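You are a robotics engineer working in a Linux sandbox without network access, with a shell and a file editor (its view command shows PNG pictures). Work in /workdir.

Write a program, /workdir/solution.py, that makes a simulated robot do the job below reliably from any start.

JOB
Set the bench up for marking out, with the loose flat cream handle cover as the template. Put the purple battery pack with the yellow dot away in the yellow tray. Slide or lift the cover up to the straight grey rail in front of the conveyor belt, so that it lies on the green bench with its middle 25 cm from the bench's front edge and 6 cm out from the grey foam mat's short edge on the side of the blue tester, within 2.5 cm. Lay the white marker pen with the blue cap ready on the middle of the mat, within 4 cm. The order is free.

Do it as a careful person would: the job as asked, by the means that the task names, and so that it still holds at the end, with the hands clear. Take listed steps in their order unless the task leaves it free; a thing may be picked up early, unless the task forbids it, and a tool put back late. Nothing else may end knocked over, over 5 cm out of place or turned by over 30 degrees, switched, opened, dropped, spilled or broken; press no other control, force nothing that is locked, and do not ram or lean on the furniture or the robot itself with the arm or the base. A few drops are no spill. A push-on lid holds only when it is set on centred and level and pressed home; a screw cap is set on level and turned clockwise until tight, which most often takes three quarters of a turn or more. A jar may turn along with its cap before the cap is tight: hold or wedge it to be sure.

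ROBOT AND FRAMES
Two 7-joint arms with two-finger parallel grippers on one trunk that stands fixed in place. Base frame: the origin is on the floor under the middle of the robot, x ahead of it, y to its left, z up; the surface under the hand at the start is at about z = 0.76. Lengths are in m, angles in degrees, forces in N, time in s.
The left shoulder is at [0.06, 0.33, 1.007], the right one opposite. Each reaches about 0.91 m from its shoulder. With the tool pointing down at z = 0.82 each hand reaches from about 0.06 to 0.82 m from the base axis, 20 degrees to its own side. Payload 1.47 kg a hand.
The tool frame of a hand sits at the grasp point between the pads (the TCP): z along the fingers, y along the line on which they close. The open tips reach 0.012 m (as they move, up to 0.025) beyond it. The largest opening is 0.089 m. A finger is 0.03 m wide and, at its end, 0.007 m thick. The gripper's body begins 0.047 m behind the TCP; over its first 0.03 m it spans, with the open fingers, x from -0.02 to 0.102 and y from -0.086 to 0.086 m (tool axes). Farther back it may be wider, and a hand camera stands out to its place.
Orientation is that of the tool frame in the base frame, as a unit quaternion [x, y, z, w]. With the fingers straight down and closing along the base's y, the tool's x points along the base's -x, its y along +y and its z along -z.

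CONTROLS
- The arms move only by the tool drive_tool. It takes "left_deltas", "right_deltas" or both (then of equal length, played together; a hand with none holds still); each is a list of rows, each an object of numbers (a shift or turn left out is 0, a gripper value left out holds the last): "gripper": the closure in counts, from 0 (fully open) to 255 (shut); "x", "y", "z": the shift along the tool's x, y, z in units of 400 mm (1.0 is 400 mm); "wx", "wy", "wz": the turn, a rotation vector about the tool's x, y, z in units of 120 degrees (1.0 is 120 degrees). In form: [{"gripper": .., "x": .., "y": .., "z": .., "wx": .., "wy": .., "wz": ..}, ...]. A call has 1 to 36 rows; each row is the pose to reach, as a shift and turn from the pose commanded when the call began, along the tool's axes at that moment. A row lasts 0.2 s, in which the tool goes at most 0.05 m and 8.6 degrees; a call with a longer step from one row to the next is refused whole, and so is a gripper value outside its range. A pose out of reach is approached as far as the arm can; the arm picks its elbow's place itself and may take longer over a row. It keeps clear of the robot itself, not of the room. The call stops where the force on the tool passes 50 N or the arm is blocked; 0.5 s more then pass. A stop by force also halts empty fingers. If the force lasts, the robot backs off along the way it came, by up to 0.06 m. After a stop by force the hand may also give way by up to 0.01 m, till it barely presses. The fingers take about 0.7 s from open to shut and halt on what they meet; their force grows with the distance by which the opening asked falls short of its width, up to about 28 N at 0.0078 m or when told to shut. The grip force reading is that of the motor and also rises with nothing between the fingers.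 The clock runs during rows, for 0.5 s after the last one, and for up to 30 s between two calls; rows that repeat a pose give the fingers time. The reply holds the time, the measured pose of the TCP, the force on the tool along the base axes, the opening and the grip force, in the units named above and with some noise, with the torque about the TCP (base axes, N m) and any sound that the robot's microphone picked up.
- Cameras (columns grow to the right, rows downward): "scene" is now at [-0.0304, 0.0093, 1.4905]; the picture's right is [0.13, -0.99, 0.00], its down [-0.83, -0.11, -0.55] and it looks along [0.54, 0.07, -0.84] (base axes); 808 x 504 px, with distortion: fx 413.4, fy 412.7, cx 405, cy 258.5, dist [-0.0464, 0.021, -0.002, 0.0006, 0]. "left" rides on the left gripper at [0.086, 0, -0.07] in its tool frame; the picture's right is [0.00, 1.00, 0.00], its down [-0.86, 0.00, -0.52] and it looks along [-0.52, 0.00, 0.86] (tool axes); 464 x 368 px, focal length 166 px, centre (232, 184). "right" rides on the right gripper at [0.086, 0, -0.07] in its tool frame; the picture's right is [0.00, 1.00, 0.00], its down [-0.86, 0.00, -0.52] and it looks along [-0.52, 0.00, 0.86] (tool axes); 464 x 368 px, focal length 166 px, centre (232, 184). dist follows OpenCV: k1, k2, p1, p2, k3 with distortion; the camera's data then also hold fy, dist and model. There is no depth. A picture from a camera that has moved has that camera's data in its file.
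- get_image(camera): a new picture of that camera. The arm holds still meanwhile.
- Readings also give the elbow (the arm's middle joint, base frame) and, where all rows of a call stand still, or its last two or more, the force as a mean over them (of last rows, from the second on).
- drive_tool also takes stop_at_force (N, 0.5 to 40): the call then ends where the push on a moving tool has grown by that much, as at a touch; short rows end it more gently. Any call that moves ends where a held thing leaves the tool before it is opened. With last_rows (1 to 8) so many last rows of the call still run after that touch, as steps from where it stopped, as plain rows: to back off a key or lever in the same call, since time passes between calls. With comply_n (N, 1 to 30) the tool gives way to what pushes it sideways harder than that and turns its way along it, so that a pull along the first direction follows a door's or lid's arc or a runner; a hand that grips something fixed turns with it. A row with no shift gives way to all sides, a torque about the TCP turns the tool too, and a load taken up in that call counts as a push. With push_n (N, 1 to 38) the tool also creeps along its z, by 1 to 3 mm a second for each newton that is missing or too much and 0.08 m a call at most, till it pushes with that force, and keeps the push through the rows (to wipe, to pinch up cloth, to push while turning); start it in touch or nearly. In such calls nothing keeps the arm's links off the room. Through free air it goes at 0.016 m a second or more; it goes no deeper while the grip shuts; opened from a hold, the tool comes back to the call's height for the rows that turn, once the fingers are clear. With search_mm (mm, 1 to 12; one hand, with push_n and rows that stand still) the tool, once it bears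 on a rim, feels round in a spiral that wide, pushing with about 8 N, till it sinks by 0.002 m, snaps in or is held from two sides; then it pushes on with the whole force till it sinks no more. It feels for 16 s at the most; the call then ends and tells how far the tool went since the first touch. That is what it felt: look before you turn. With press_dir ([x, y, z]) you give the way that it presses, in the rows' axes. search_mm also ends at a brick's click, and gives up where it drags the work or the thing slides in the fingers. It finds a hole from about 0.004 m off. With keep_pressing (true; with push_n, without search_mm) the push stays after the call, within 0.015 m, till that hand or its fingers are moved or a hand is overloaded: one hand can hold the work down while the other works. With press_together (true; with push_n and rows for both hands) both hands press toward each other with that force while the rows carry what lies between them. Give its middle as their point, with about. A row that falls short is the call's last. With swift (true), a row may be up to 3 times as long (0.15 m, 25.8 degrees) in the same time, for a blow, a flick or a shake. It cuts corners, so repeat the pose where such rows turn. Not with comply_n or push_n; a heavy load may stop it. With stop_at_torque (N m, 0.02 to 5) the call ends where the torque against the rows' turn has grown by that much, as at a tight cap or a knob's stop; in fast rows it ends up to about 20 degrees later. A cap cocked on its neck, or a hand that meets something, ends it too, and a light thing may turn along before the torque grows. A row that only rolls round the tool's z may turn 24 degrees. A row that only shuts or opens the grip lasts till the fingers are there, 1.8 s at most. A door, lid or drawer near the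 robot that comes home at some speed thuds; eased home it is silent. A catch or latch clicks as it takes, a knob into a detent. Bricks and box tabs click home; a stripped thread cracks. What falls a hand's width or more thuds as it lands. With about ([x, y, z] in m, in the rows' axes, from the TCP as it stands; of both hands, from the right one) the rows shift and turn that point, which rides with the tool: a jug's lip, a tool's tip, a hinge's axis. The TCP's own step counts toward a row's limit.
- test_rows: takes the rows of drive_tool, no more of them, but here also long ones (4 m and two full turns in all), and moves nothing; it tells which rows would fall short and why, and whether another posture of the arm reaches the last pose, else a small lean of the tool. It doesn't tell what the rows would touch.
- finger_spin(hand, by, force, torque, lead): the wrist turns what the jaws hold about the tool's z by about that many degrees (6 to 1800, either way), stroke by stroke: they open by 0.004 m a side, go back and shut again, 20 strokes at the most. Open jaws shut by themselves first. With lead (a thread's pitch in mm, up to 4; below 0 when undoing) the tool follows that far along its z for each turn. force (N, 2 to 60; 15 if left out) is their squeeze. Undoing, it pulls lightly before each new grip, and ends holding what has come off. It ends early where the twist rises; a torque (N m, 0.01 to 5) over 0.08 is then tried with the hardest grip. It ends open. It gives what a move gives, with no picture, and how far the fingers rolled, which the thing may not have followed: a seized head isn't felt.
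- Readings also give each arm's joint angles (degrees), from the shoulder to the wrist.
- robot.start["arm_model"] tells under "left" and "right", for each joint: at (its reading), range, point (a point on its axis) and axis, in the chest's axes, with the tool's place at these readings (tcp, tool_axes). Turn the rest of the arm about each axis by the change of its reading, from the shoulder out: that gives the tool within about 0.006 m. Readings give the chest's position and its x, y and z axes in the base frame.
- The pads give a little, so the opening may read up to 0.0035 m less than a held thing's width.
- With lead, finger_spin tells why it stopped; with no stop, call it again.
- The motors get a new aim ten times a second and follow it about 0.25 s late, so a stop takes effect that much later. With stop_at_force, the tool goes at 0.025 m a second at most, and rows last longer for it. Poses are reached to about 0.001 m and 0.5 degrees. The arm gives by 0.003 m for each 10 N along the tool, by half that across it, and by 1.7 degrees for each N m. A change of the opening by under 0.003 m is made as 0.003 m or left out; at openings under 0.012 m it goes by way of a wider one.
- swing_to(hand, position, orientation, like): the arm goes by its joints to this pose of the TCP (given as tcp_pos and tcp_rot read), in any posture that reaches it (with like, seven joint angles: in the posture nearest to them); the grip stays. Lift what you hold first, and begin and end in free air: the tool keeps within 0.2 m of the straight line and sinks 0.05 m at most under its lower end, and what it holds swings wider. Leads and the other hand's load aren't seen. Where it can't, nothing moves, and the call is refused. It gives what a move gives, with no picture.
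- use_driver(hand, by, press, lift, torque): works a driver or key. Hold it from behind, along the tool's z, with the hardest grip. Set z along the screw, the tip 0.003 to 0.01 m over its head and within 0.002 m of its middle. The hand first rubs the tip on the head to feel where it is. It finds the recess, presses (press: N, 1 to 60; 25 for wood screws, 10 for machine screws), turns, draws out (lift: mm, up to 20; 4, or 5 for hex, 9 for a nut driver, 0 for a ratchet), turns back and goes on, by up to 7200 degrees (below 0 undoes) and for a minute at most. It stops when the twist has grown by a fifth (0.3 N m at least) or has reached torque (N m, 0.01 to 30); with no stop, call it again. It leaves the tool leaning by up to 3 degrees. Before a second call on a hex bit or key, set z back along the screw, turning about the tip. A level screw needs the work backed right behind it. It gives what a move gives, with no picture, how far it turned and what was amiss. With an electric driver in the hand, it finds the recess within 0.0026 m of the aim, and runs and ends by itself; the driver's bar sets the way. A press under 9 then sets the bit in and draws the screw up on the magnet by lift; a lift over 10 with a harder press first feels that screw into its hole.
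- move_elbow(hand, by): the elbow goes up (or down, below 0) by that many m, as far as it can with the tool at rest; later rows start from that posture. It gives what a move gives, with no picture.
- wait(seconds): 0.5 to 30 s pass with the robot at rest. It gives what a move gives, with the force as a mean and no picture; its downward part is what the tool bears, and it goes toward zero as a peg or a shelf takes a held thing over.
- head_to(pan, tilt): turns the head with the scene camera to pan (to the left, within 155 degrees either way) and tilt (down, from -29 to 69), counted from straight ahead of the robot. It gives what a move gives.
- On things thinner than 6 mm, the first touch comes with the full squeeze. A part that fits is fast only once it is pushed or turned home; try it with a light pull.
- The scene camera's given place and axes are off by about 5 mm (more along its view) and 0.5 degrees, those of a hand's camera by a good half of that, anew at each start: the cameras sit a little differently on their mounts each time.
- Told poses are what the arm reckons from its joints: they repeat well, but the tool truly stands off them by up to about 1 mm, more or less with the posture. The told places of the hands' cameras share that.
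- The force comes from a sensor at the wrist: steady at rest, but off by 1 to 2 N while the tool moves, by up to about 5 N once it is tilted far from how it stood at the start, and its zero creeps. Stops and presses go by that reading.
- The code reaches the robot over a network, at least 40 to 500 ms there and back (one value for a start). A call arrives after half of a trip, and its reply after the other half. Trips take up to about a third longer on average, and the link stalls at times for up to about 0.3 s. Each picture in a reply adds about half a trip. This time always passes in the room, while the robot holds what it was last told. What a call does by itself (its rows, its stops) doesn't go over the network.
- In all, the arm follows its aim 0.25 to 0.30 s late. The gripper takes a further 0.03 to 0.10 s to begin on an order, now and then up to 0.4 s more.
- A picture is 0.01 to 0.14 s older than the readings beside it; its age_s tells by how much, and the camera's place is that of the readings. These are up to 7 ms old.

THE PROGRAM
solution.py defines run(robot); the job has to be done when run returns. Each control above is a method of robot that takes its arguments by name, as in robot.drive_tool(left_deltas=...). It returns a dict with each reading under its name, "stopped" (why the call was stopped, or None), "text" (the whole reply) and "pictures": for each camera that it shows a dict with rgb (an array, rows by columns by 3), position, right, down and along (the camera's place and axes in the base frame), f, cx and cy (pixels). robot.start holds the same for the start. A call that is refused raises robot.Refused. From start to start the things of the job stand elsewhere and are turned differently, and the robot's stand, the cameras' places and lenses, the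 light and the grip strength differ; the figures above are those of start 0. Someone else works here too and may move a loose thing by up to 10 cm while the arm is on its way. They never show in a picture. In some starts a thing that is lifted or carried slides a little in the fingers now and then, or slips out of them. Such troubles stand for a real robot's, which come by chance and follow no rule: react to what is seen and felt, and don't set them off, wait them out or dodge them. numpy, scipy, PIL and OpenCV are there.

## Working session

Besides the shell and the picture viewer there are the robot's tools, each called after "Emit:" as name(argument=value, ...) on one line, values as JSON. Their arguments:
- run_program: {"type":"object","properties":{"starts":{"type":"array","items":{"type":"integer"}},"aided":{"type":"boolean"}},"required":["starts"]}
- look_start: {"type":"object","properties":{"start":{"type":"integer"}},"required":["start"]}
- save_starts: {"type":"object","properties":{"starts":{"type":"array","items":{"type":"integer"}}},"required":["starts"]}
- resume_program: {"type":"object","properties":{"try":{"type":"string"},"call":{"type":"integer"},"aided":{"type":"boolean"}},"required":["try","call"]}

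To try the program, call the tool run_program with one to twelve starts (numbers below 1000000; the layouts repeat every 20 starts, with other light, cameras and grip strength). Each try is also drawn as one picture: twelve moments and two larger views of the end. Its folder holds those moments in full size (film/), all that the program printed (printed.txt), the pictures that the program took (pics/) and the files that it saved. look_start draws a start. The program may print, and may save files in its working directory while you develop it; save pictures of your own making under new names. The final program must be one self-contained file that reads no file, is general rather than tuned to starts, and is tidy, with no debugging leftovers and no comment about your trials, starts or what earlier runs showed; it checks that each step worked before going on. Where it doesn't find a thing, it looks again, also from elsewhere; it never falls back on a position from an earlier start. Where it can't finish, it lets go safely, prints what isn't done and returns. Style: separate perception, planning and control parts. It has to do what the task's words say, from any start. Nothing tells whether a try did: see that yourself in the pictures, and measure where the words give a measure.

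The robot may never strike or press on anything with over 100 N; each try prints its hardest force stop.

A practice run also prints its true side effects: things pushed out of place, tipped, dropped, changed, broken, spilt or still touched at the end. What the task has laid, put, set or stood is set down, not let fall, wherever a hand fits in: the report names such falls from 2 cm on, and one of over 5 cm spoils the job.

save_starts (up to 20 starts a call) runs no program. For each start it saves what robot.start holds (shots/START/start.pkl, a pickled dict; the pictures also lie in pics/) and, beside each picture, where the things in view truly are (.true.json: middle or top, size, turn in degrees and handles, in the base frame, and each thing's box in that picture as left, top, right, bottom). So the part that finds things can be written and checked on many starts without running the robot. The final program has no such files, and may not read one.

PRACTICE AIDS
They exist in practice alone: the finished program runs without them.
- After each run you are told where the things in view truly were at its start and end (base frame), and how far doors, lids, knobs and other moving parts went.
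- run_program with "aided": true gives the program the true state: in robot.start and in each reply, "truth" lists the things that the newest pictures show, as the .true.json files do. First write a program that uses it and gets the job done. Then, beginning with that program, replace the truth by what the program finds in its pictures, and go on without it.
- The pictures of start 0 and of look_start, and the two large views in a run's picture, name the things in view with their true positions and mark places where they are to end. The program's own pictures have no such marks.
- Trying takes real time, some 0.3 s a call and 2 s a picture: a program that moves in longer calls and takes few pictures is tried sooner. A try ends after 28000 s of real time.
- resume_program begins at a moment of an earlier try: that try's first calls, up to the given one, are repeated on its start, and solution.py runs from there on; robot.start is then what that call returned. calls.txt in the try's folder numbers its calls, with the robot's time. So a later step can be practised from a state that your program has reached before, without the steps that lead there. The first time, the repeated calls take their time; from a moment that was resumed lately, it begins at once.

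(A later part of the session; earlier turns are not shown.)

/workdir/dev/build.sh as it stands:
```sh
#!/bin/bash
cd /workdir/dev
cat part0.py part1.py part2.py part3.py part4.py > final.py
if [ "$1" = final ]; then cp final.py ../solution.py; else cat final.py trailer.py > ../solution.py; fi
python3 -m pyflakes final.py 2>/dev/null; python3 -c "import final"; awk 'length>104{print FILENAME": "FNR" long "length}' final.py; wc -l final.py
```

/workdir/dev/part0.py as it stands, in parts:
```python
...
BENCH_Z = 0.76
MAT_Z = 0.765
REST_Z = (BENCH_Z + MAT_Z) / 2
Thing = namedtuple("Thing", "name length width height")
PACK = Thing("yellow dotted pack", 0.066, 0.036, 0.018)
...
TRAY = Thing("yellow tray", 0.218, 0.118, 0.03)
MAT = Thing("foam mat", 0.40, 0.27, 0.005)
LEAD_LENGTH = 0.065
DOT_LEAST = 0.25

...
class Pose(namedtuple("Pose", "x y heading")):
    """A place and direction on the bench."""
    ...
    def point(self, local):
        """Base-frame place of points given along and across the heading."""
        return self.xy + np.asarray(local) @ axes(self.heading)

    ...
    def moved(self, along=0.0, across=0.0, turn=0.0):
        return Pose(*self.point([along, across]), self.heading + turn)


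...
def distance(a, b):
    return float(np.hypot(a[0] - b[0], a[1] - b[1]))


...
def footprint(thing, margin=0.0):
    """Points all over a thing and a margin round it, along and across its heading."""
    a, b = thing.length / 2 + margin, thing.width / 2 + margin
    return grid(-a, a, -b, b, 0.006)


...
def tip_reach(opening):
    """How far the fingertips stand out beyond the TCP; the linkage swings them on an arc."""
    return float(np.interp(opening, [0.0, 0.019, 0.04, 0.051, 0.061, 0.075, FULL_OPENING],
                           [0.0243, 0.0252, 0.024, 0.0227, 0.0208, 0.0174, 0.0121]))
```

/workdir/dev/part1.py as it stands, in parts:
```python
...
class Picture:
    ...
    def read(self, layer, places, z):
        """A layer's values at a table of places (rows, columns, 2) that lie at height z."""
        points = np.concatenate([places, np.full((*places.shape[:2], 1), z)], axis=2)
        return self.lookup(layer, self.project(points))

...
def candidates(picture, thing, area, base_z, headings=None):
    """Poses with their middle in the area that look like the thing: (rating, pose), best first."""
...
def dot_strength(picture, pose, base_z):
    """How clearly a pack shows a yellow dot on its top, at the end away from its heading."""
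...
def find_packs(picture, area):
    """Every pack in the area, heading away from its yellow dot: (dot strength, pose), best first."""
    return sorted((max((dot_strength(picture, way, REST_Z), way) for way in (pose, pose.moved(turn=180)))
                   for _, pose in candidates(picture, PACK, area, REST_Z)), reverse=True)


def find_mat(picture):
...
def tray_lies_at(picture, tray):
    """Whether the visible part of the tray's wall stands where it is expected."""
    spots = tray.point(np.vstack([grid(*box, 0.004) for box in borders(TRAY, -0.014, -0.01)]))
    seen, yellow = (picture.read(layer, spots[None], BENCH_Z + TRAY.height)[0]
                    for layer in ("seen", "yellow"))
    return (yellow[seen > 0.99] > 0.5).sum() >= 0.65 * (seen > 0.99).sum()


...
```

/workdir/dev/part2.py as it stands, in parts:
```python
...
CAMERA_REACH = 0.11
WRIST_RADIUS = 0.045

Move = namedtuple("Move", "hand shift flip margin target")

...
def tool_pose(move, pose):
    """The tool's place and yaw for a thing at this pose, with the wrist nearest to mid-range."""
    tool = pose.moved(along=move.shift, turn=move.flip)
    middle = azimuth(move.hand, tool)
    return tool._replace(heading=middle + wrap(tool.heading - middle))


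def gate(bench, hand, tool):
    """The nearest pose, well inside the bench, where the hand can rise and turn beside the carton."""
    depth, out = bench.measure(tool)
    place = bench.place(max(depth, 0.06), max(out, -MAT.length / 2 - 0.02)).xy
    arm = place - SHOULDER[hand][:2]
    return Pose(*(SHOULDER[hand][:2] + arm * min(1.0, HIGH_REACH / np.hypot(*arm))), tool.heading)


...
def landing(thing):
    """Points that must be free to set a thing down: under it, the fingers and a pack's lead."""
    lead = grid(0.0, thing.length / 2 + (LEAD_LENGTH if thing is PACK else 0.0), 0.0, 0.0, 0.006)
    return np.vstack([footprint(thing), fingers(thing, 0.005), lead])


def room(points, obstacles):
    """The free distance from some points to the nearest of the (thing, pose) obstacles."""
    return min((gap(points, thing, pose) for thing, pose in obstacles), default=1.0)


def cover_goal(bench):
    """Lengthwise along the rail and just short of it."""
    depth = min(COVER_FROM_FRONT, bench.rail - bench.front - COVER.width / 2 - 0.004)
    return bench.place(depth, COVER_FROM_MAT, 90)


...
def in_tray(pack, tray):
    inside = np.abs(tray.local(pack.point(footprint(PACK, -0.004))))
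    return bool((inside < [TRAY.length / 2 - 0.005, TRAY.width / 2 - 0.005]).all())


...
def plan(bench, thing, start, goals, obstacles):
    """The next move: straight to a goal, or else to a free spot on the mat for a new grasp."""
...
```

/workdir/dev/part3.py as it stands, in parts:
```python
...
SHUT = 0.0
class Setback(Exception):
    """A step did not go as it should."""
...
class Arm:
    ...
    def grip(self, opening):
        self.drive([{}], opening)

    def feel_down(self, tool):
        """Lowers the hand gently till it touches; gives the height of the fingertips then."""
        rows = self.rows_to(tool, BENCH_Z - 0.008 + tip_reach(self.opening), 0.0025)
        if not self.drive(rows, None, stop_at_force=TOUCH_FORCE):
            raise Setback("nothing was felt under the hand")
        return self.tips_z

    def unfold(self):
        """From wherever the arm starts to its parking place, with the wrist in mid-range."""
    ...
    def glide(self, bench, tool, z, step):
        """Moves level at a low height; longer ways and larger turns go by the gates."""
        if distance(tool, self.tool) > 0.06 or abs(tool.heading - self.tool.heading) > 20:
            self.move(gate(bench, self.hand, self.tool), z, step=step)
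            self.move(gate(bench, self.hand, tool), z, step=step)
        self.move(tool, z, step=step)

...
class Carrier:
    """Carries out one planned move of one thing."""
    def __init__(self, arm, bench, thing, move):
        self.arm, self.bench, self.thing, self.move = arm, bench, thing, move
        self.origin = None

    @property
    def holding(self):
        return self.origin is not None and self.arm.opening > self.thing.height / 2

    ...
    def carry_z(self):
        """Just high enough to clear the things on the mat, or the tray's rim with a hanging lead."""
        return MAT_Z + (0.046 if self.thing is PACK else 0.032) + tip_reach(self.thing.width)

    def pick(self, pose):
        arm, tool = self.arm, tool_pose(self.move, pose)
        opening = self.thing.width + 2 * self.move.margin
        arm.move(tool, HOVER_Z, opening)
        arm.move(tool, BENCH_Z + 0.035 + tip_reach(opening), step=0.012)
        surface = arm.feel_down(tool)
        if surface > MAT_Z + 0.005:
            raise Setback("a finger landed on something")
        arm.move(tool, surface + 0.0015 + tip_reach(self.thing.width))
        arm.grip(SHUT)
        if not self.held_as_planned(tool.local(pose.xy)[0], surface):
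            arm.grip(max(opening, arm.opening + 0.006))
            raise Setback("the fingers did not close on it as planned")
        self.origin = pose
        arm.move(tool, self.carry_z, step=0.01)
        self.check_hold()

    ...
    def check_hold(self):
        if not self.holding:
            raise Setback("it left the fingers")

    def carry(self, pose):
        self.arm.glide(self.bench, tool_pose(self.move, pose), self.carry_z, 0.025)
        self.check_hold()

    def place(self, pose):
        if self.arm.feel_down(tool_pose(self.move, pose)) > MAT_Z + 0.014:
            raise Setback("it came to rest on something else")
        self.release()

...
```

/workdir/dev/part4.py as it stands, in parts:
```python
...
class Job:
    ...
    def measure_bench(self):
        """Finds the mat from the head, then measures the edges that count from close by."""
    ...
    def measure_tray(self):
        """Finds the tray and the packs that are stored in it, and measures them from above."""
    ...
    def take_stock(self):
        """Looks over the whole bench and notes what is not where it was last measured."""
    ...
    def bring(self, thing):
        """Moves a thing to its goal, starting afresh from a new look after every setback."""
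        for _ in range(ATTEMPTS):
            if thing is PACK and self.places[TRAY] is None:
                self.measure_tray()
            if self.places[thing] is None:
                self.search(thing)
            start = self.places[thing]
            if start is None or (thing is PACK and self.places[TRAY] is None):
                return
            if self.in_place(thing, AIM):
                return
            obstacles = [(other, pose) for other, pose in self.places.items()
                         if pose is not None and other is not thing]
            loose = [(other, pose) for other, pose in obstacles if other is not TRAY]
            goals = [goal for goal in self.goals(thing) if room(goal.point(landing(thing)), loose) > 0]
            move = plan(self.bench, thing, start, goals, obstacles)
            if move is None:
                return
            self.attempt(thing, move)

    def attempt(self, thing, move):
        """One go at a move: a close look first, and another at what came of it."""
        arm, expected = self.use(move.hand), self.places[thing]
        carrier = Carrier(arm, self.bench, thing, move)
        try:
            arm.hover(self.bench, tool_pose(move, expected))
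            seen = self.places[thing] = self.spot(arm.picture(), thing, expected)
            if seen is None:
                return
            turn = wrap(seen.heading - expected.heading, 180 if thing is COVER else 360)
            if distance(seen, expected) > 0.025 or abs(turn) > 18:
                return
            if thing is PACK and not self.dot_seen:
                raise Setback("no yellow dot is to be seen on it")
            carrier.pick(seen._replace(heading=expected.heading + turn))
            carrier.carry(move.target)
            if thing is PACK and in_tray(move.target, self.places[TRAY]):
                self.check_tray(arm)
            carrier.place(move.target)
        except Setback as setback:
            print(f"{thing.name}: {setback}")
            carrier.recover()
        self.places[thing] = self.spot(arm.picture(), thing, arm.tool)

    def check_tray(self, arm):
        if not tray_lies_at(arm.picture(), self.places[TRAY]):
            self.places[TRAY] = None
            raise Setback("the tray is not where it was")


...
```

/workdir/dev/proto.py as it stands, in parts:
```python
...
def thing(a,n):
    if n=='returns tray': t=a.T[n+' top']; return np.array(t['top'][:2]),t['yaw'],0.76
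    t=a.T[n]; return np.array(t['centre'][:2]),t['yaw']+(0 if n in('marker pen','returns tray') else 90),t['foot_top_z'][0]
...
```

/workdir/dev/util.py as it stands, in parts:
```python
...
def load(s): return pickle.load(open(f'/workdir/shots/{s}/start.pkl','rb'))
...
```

Emit:
resume_program(try="008_start56", call=30, aided=true)

```text
start 56: the program ran to its end; ended at 85 s after 35 calls; force stops 0; side effects: returned pack is still touched; picture: runs/009_start56/film.png
truly, at the start (base frame, m): yellow dotted pack middle [0.361, 0.138, 0.774], turned 35.0 degrees; returns tray top [0.468, -0.258, 0.762], turned -111.0 degrees; handle cover middle [0.508, 0.08, 0.771], turned -90.0 degrees; rail right of the mat top [0.595, -0.035, 0.76], turned -90.0 degrees; marker pen middle [0.444, 0.307, 0.774], turned -64.0 degrees; foam mat top [0.47, 0.19, 0.765], turned -90.0 degrees; backing paper middle [0.473, -0.058, 0.761], its own corners [[0.457, -0.069, 0.76], [0.473, -0.077, 0.76], [0.487, -0.048, 0.768], [0.472, -0.039, 0.763]], 100% lying open; backing paper middle [0.504, -0.073, 0.761], its own corners [[0.49, -0.068, 0.76], [0.499, -0.087, 0.76], [0.516, -0.077, 0.767], [0.509, -0.059, 0.76]], 100% lying open; backing paper middle [0.504, -0.038, 0.761], its own corners [[0.506, -0.023, 0.76], [0.488, -0.036, 0.76], [0.502, -0.052, 0.767], [0.519, -0.041, 0.76]], 100% lying open; right flap of the carton of battery packs middle [0.472, 0.464, 0.922], turned to 170.1 degrees (shut 0.0, open 170.0); returns tray middle [0.468, -0.258, 0.775], turned -111.0 degrees; red dotted pack middle [0.473, -0.31, 0.773], turned -28.0 degrees; tester power switch middle [0.523, -0.343, 0.807], turned to -0.0 degrees (shut 0.0, open 24.0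); battery pack middle [0.492, 0.438, 0.793], turned 170.0 degrees; battery pack middle [0.456, 0.554, 0.885], turned -78.0 degrees; plug of the yellow dotted pack middle [0.302, 0.204, 0.741], turned 55.0 degrees
truly, at the end (base frame, m): yellow dotted pack middle [0.475, -0.209, 0.857], turned 160.0 degrees; returns tray top [0.468, -0.258, 0.762], turned -111.0 degrees; handle cover middle [0.508, 0.08, 0.771], turned -90.0 degrees; rail right of the mat top [0.595, -0.035, 0.76], turned -90.0 degrees; marker pen middle [0.444, 0.307, 0.774], turned -64.0 degrees; foam mat top [0.47, 0.19, 0.765], turned -90.0 degrees; plug of the red dotted pack middle [0.506, -0.22, 0.766], turned -10.0 degrees; returns tray middle [0.468, -0.258, 0.775], turned -111.0 degrees; red dotted pack middle [0.473, -0.31, 0.773], turned -28.0 degrees; tester power switch middle [0.523, -0.343, 0.807], turned to -0.0 degrees (shut 0.0, open 24.0); backing paper middle [0.504, -0.073, 0.761], its own corners [[0.49, -0.068, 0.76], [0.499, -0.087, 0.76], [0.516, -0.077, 0.767], [0.509, -0.059, 0.76]], 100% lying open; backing paper middle [0.473, -0.058, 0.761], its own corners [[0.457, -0.069, 0.76], [0.473, -0.077, 0.76], [0.487, -0.048, 0.768], [0.472, -0.039, 0.763]], 100% lying open; right flap of the carton of battery packs middle [0.472, 0.464, 0.922], turned to 170.1 degrees (shut 0.0, open 170.0); backing paper middle [0.504, -0.038, 0.761], its own corners [[0.506, -0.023, 0.76], [0.488, -0.036, 0.76], [0.502, -0.052, 0.767], [0.519, -0.041, 0.76]], 100% lying open; test button middle [0.526, -0.425, 0.809], slid to -0.0 (shut 0.0, open 0.004); battery pack middle [0.456, 0.554, 0.885], turned -78.0 degrees
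truly, parts that move: right flap of the carton of battery packs turns from 0 (shut) to 170 (open) degrees: 170.1 at the start, 170.1 to 170.1 on the way, 170.1 at the end; tester power switch turns from 0 (shut) to 24 (open) degrees: -0 at the start, -0 to -0 on the way, -0 at the end; near flap of the carton of battery packs turns from 0 (shut) to 120 (open) degrees: 92 at the start, 92 to 92 on the way, 92 at the end; test button slides from 0 (shut) to 4 (open) mm: -0 at the start, -0 to -0 on the way, -0 at the end
lifted [0.359 0.137 0.835] -56 [('yellow dotted pack', [0.359, 0.137, 0.818], [0.0, -0.0], [0.809, 0.828]), ('plug of the yellow dotted pack', [0.307, 0.196, 0.773], [-0.078, -0.01], [0.77, 0.777])]
gate [0.411 0.138 0.835] -56 [('yellow dotted pack', [0.412, 0.137, 0.818], [0.001, 0.0], [0.809, 0.828])]
Pose(x=0.411, y=0.1377, heading=np.float64(-55.538377247526405)) Pose(x=0.475, y=-0.209, heading=69.55)
s0.3 [0.43  0.035 0.836] -18 [('yellow dotted pack', [0.43, 0.033, 0.819], [0.001, -0.002], [0.809, 0.828])]
s0.5 [ 0.443 -0.036  0.835] 7 [('yellow dotted pack', [0.443, -0.036, 0.818], [0.0, 0.0], [0.809, 0.828])]
s0.7 [ 0.456 -0.105  0.836] 32 [('yellow dotted pack', [0.456, -0.105, 0.819], [0.0, 0.0], [0.81, 0.829])]
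s0.8 [ 0.462 -0.14   0.835] 45 [('yellow dotted pack', [0.462, -0.14, 0.818], [0.0, 0.0], [0.809, 0.828])]
s0.9 [ 0.469 -0.174  0.836] 57 [('yellow dotted pack', [0.469, -0.173, 0.819], [0.0, 0.0], [0.81, 0.829])]
s1.0 [ 0.475 -0.209  0.835] 69 [('yellow dotted pack', [0.475, -0.209, 0.818], [-0.0, -0.0], [0.809, 0.828])]
up0.01 [ 0.475 -0.21   0.845] 70 [('yellow dotted pack', [0.475, -0.209, 0.829], [0.0, 0.0], [0.819, 0.838])]
up0.02 [ 0.475 -0.209  0.856] 70 [('yellow dotted pack', [0.475, -0.209, 0.839], [-0.0, -0.0], [0.829, 0.848])]
up0.04 [ 0.475 -0.209  0.876] 70 [('yellow dotted pack', [0.475, -0.209, 0.857], [-0.0, 0.0], [0.848, 0.866])]
waited [ 0.475 -0.209  0.876] 70 [('yellow dotted pack', [0.475, -0.209, 0.857], [-0.0, 0.0], [0.848, 0.866])]
```

```bash
cd /workdir; ls runs/009_start56/pics | head -50; python3 - <<'EOF'
import cv2,glob,numpy as np
fs=sorted(glob.glob('/workdir/runs/009_start56/pics/*_right.png'))
ims=[cv2.resize(cv2.imread(f)[150:330,130:334],None,fx=1.7,fy=1.7,interpolation=cv2.INTER_CUBIC) for f in fs][-12:]
cv2.imwrite('/workdir/dev/o.png',np.vstack([np.hstack(ims[i:i+4]) for i in range(0,12,4)]))
fs=sorted(glob.glob('/workdir/runs/009_start56/pics/*_scene.png'))
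ims=[cv2.resize(cv2.imread(f)[200:400,300:600],None,fx=1.3,fy=1.3,interpolation=cv2.INTER_CUBIC) for f in fs][-12:]
cv2.imwrite('/workdir/dev/o2.png',np.vstack([np.hstack(ims[i:i+4]) for i in range(0,12,4)]))
EOF
```

```text
040_scene.json
040_scene.png
041_right.json
041_right.png
043_scene.json
043_scene.png
044_right.json
044_right.png
046_scene.json
046_scene.png
047_right.json
047_right.png
049_scene.json
049_scene.png
050_right.json
050_right.png
052_scene.json
052_scene.png
053_right.json
053_right.png
055_scene.json
055_scene.png
056_right.json
056_right.png
058_scene.json
058_scene.png
059_right.json
059_right.png
061_scene.json
061_scene.png
062_right.json
062_right.png
064_scene.json
064_scene.png
065_right.json
065_right.png
067_scene.json
067_scene.png
068_right.json
068_right.png
070_scene.json
070_scene.png
071_right.json
071_right.png
073_scene.json
073_scene.png
074_right.json
074_right.png
```

View /workdir/dev/o.png

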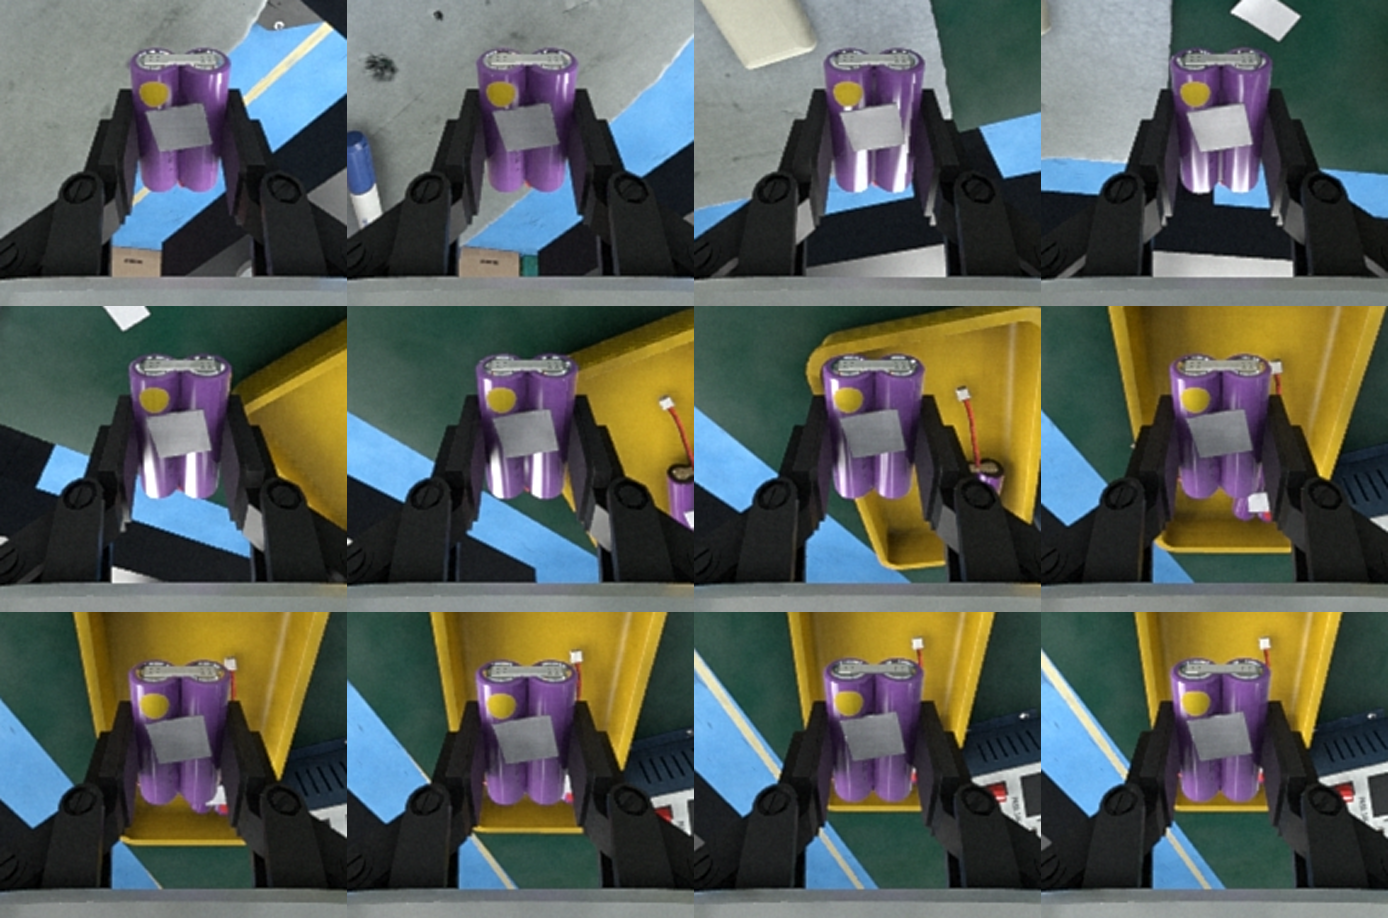

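View /workdir/dev/o2.png

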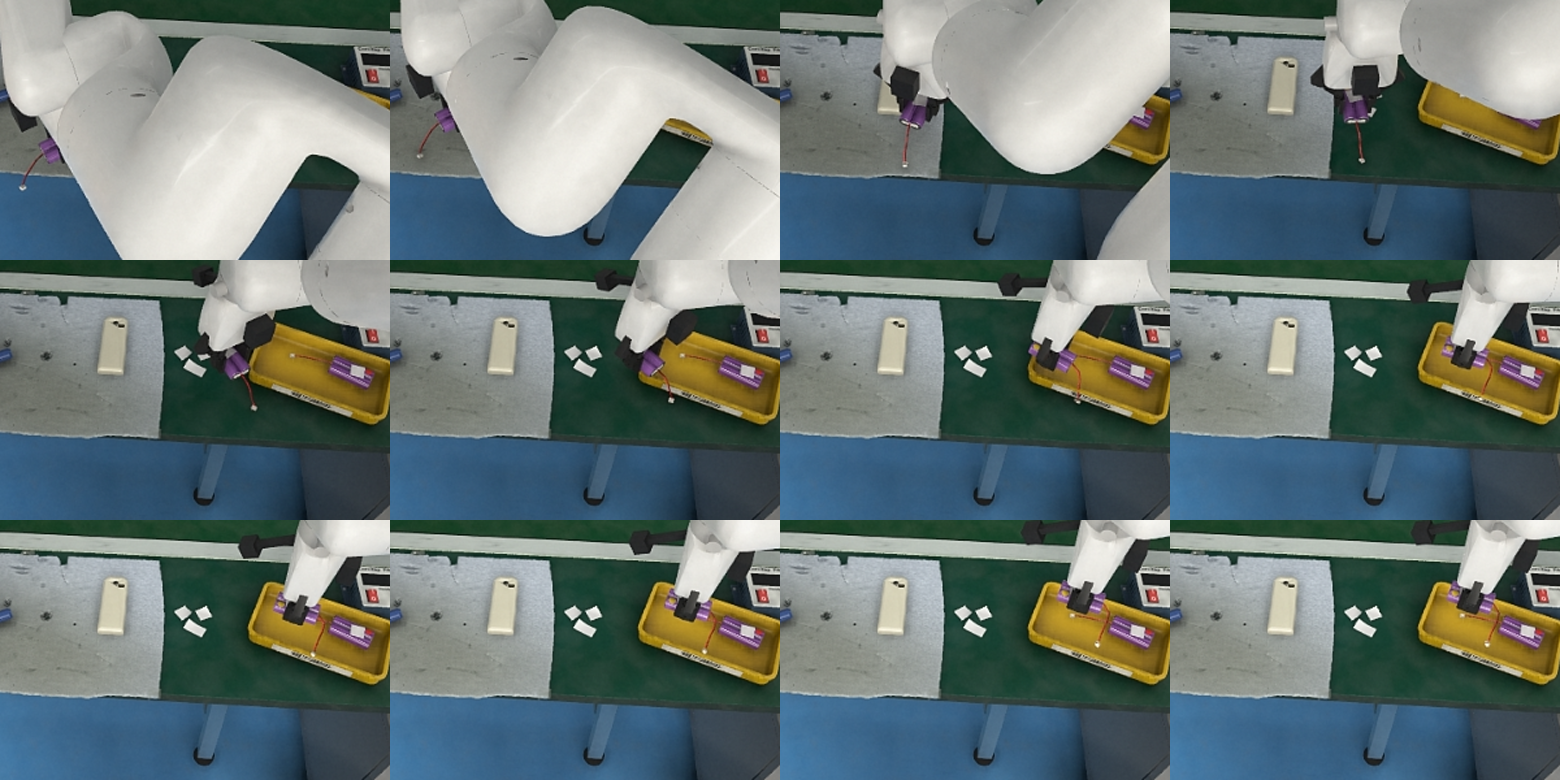

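```bash
cd /workdir/dev; mkdir -p v008; cp part?.py v008/; python3 - <<'EOF'
import re
def sub(f, a, b):
    s = open(f).read(); assert s.count(a) == 1, (f, a, s.count(a)); open(f, 'w').write(s.replace(a, b))

sub('part0.py', '''LEAD_LENGTH = 0.065
''', '''RIM_Z = BENCH_Z + TRAY.height
TRAY_WALL = 0.012
LEAD_LENGTH = 0.065
LEAD_DROOP = 0.04
''')

sub('part1.py', '''    """Every pack in the area, heading away from its yellow dot: (dot strength, pose), best first."""
    return sorted((max((dot_strength(picture, way, REST_Z), way) for way in (pose, pose.moved(turn=180)))
                   for _, pose in candidates(picture, PACK, area, REST_Z)), reverse=True)
''', '''    """Every pack in the area, heading away from its yellow dot: (dot strength, pose), best first."""
    packs = [max((dot_strength(picture, way, REST_Z), way) for way in (pose, pose.moved(turn=180)))
             for _, pose in candidates(picture, PACK, area, REST_Z)]
    return sorted(packs, reverse=True)
''')
sub('part1.py', '''picture.read(layer, spots[None], BENCH_Z + TRAY.height)[0]
                    for layer in ("seen", "yellow"))''', '''picture.read(layer, spots[None], RIM_Z)[0] for layer in ("seen", "yellow"))''')

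sub('part2.py', '''def cover_goal(bench):''', '''def walls(tray):
    """The tray's four walls as obstacles."""
    long, short = (Thing("wall", length, TRAY_WALL, TRAY.height) for length in TRAY[1:3])
    along, across = (TRAY.length - TRAY_WALL) / 2, (TRAY.width - TRAY_WALL) / 2
    return [wall for s in (-1, 1) for wall in ((long, tray.moved(0.0, s * across)),
                                               (short, tray.moved(s * along, 0.0, 90)))]


def on_rim(thing, pose, tray):
    return room(pose.point(footprint(thing, -0.008)), walls(tray)) < 0


def run_up(bench, hand, start, goal):
    """The pose on the way to the tray from which on a pack's lead might touch the rim."""
    first, last = (np.array(gate(bench, hand, tool)) for tool in (start, goal))
    share = min(1.0, RIM_RUN_UP / max(distance(first, last), 0.001))
    return Pose(*(last + share * (first - last)))


def cover_goal(bench):''')
sub('part2.py', '''WRIST_RADIUS = 0.045
''', '''WRIST_RADIUS = 0.045
RIM_RUN_UP = 0.18
''')

sub('part3.py', '''        self.origin = None

    @property
    def holding(self):''', '''        self.origin = None
        self.taken_at = MAT_Z

    @property
    def holding(self):''')
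sub('part3.py', '''        """Just high enough to clear the things on the mat, or the tray's rim with a hanging lead."""
        return MAT_Z + (0.046 if self.thing is PACK else 0.032) + tip_reach(self.thing.width)

    def pick(self, pose):
''', '''        """Just high enough to clear the things on the mat, and higher with a hanging lead."""
        return self.taken_at + (0.046 if self.thing is PACK else 0.032) + tip_reach(self.thing.width)

    def pick(self, pose, highest):
        """Takes a thing from a surface that lies no higher than given."""
''')
sub('part3.py', '''        if surface > MAT_Z + 0.005:''', '''        if surface > highest + 0.005:''')
sub('part3.py', '''        self.origin = pose
''', '''        self.origin, self.taken_at = pose, max(surface, MAT_Z)
''')
sub('part3.py', '''    def place(self, pose):
        if self.arm.feel_down(tool_pose(self.move, pose)) > MAT_Z + 0.014:
''', '''    def carry_over_rim(self, pose):
        """Like carry, but the last stretch so high that the drooping lead clears the tray's rim."""
        arm, goal = self.arm, tool_pose(self.move, pose)
        clear_z = max(self.carry_z, RIM_Z + LEAD_DROOP + 0.005 + tip_reach(self.thing.width))
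        if distance(arm.tool, goal) > RIM_RUN_UP:
            arm.glide(self.bench, run_up(self.bench, arm.hand, arm.tool, goal), self.carry_z, 0.025)
        arm.move(arm.tool, clear_z, step=0.012)
        arm.glide(self.bench, goal, clear_z, 0.025)
        arm.move(goal, self.carry_z, step=0.012)
        self.check_hold()

    def place(self, pose):
        if self.arm.feel_down(tool_pose(self.move, pose)) > self.taken_at + 0.014:
''')

sub('part4.py', '''            obstacles = [(other, pose) for other, pose in self.places.items()
                         if pose is not None and other is not thing]
            loose = [(other, pose) for other, pose in obstacles if other is not TRAY]
            goals = [goal for goal in self.goals(thing) if room(goal.point(landing(thing)), loose) > 0]
            move = plan(self.bench, thing, start, goals, obstacles)
            if move is None:
                return
            self.attempt(thing, move)
''', '''            move = self.next_move(thing)
            if move is None:
                return
            self.attempt(thing, move)

    def next_move(self, thing):
        others = [(other, pose) for other, pose in self.places.items()
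                  if pose is not None and other not in (thing, TRAY)]
        goals = [goal for goal in self.goals(thing) if room(goal.point(landing(thing)), others) > 0]
        others += [(PACK, pose) for pose in self.stored]
        if self.places[TRAY] is not None and not self.on_rim(thing):
            others += walls(self.places[TRAY])
        return plan(self.bench, thing, self.places[thing], goals, others)

    def on_rim(self, thing):
        return self.places[TRAY] is not None and on_rim(thing, self.places[thing], self.places[TRAY])
''')
sub('part4.py', '''            start = self.places[thing]
            if start is None or''', '''            if self.places[thing] is None or''')
sub('part4.py', '''            carrier.pick(seen._replace(heading=expected.heading + turn))
            carrier.carry(move.target)
            if thing is PACK and in_tray(move.target, self.places[TRAY]):
                self.check_tray(arm)
''', '''            carrier.pick(seen._replace(heading=expected.heading + turn),
                         RIM_Z if self.on_rim(thing) else MAT_Z)
            if thing is PACK and in_tray(move.target, self.places[TRAY]):
                carrier.carry_over_rim(move.target)
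                self.check_tray(arm)
            else:
                carrier.carry(move.target)
''')
EOF
cat > exp2.py <<'EOF'

_DROP = {}
_cor = Carrier.carry_over_rim
def _dropper(self, pose):
    if _DROP.get('done'):
        return _cor(self, pose)
    _DROP['done'] = True
    arm, goal = self.arm, tool_pose(self.move, pose)
    clear_z = RIM_Z + LEAD_DROOP + 0.005 + tip_reach(self.thing.width)
    a = run_up(self.bench, arm.hand, arm.tool, goal)
    arm.glide(self.bench, a, self.carry_z, 0.025)
    arm.move(arm.tool, clear_z, step=0.012)
    d = _DROP['d']
    s = d / distance(a, goal)
    arm.move(Pose(*(np.array(goal) + s * (np.array(a) - np.array(goal)))), clear_z, step=0.025)
    arm.grip(0.06); arm.grip(SHUT)
    print('DROPPED at', d, arm.tool)
    raise Setback('test drop')
Carrier.carry_over_rim = _dropper
Job.do_all = Job.do
def _do(self):
    for arm in self.arms.values():
        arm.unfold()
    self.measure_bench(); self.measure_tray(); self.take_stock()
    for _ in range(2):
        self.bring(PACK); self.take_stock()
Job.do = _do
_run2 = run
def run(robot):
    y = robot.start['left_tcp_pos']
    key = round(robot.start['head pan, tilt'][0], 1)
    print('KEY', key, y)
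    _DROP['d'] = DROPS.get(key, 0.06)
    _run2(robot)
EOF
./build.sh; python3 - <<'EOF'
import pickle
for s in range(20):
    d=pickle.load(open(f'/workdir/shots/{s}/start.pkl','rb'))
    print(s,d['head pan, tilt'],d['left_tcp_pos'])
EOF
```

```text
1123 final.py
0 [7.4, 56.8] [0.3998, 0.2334, 1.076]
1 [-5.2, 60.4] [0.4954, 0.3699, 1.0382]
2 [2.8, 53.9] [0.3934, 0.2441, 1.076]
3 [-4.6, 59.9] [0.4674, 0.346, 1.0437]
4 [-13.2, 57.9] [0.4786, 0.249, 0.9861]
5 [8.9, 47.8] [0.3891, 0.2514, 1.0764]
6 [-14.2, 53.2] [0.4479, 0.2506, 1.0223]
7 [-10.9, 55.3] [0.4763, 0.2413, 0.996]
8 [18.3, 50.2] [0.4745, 0.2789, 1.0201]
9 [9.5, 57.3] [0.5908, 0.2041, 0.9847]
10 [7.1, 57.8] [0.4339, 0.3475, 0.9919]
11 [-15.8, 63.3] [0.4407, 0.3014, 1.0165]
12 [-9.7, 57.2] [0.4916, 0.3577, 0.9804]
13 [1.4, 66.8] [0.3989, 0.3212, 1.0558]
14 [-11.7, 49.4] [0.3819, 0.2613, 1.0634]
15 [12.2, 57.8] [0.4412, 0.2846, 1.0125]
16 [3.3, 49.9] [0.4406, 0.2745, 1.0574]
17 [-17.6, 52.3] [0.3713, 0.1254, 1.0711]
18 [-3.0, 58.7] [0.4521, 0.2843, 0.9972]
19 [-14.7, 59.3] [0.4663, 0.2142, 1.0201]
```

```bash
cd /workdir/dev; (cat final.py trailer.py; echo "DROPS={7.4:0.0,-5.2:0.06,2.8:0.075,3.3:0.17,-13.2:0.045,-10.9:0.1}"; cat exp2.py) > ../solution.py; python3 -c "import sys; sys.path.insert(0,'/workdir'); import solution"
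```

```text
(no output)
```

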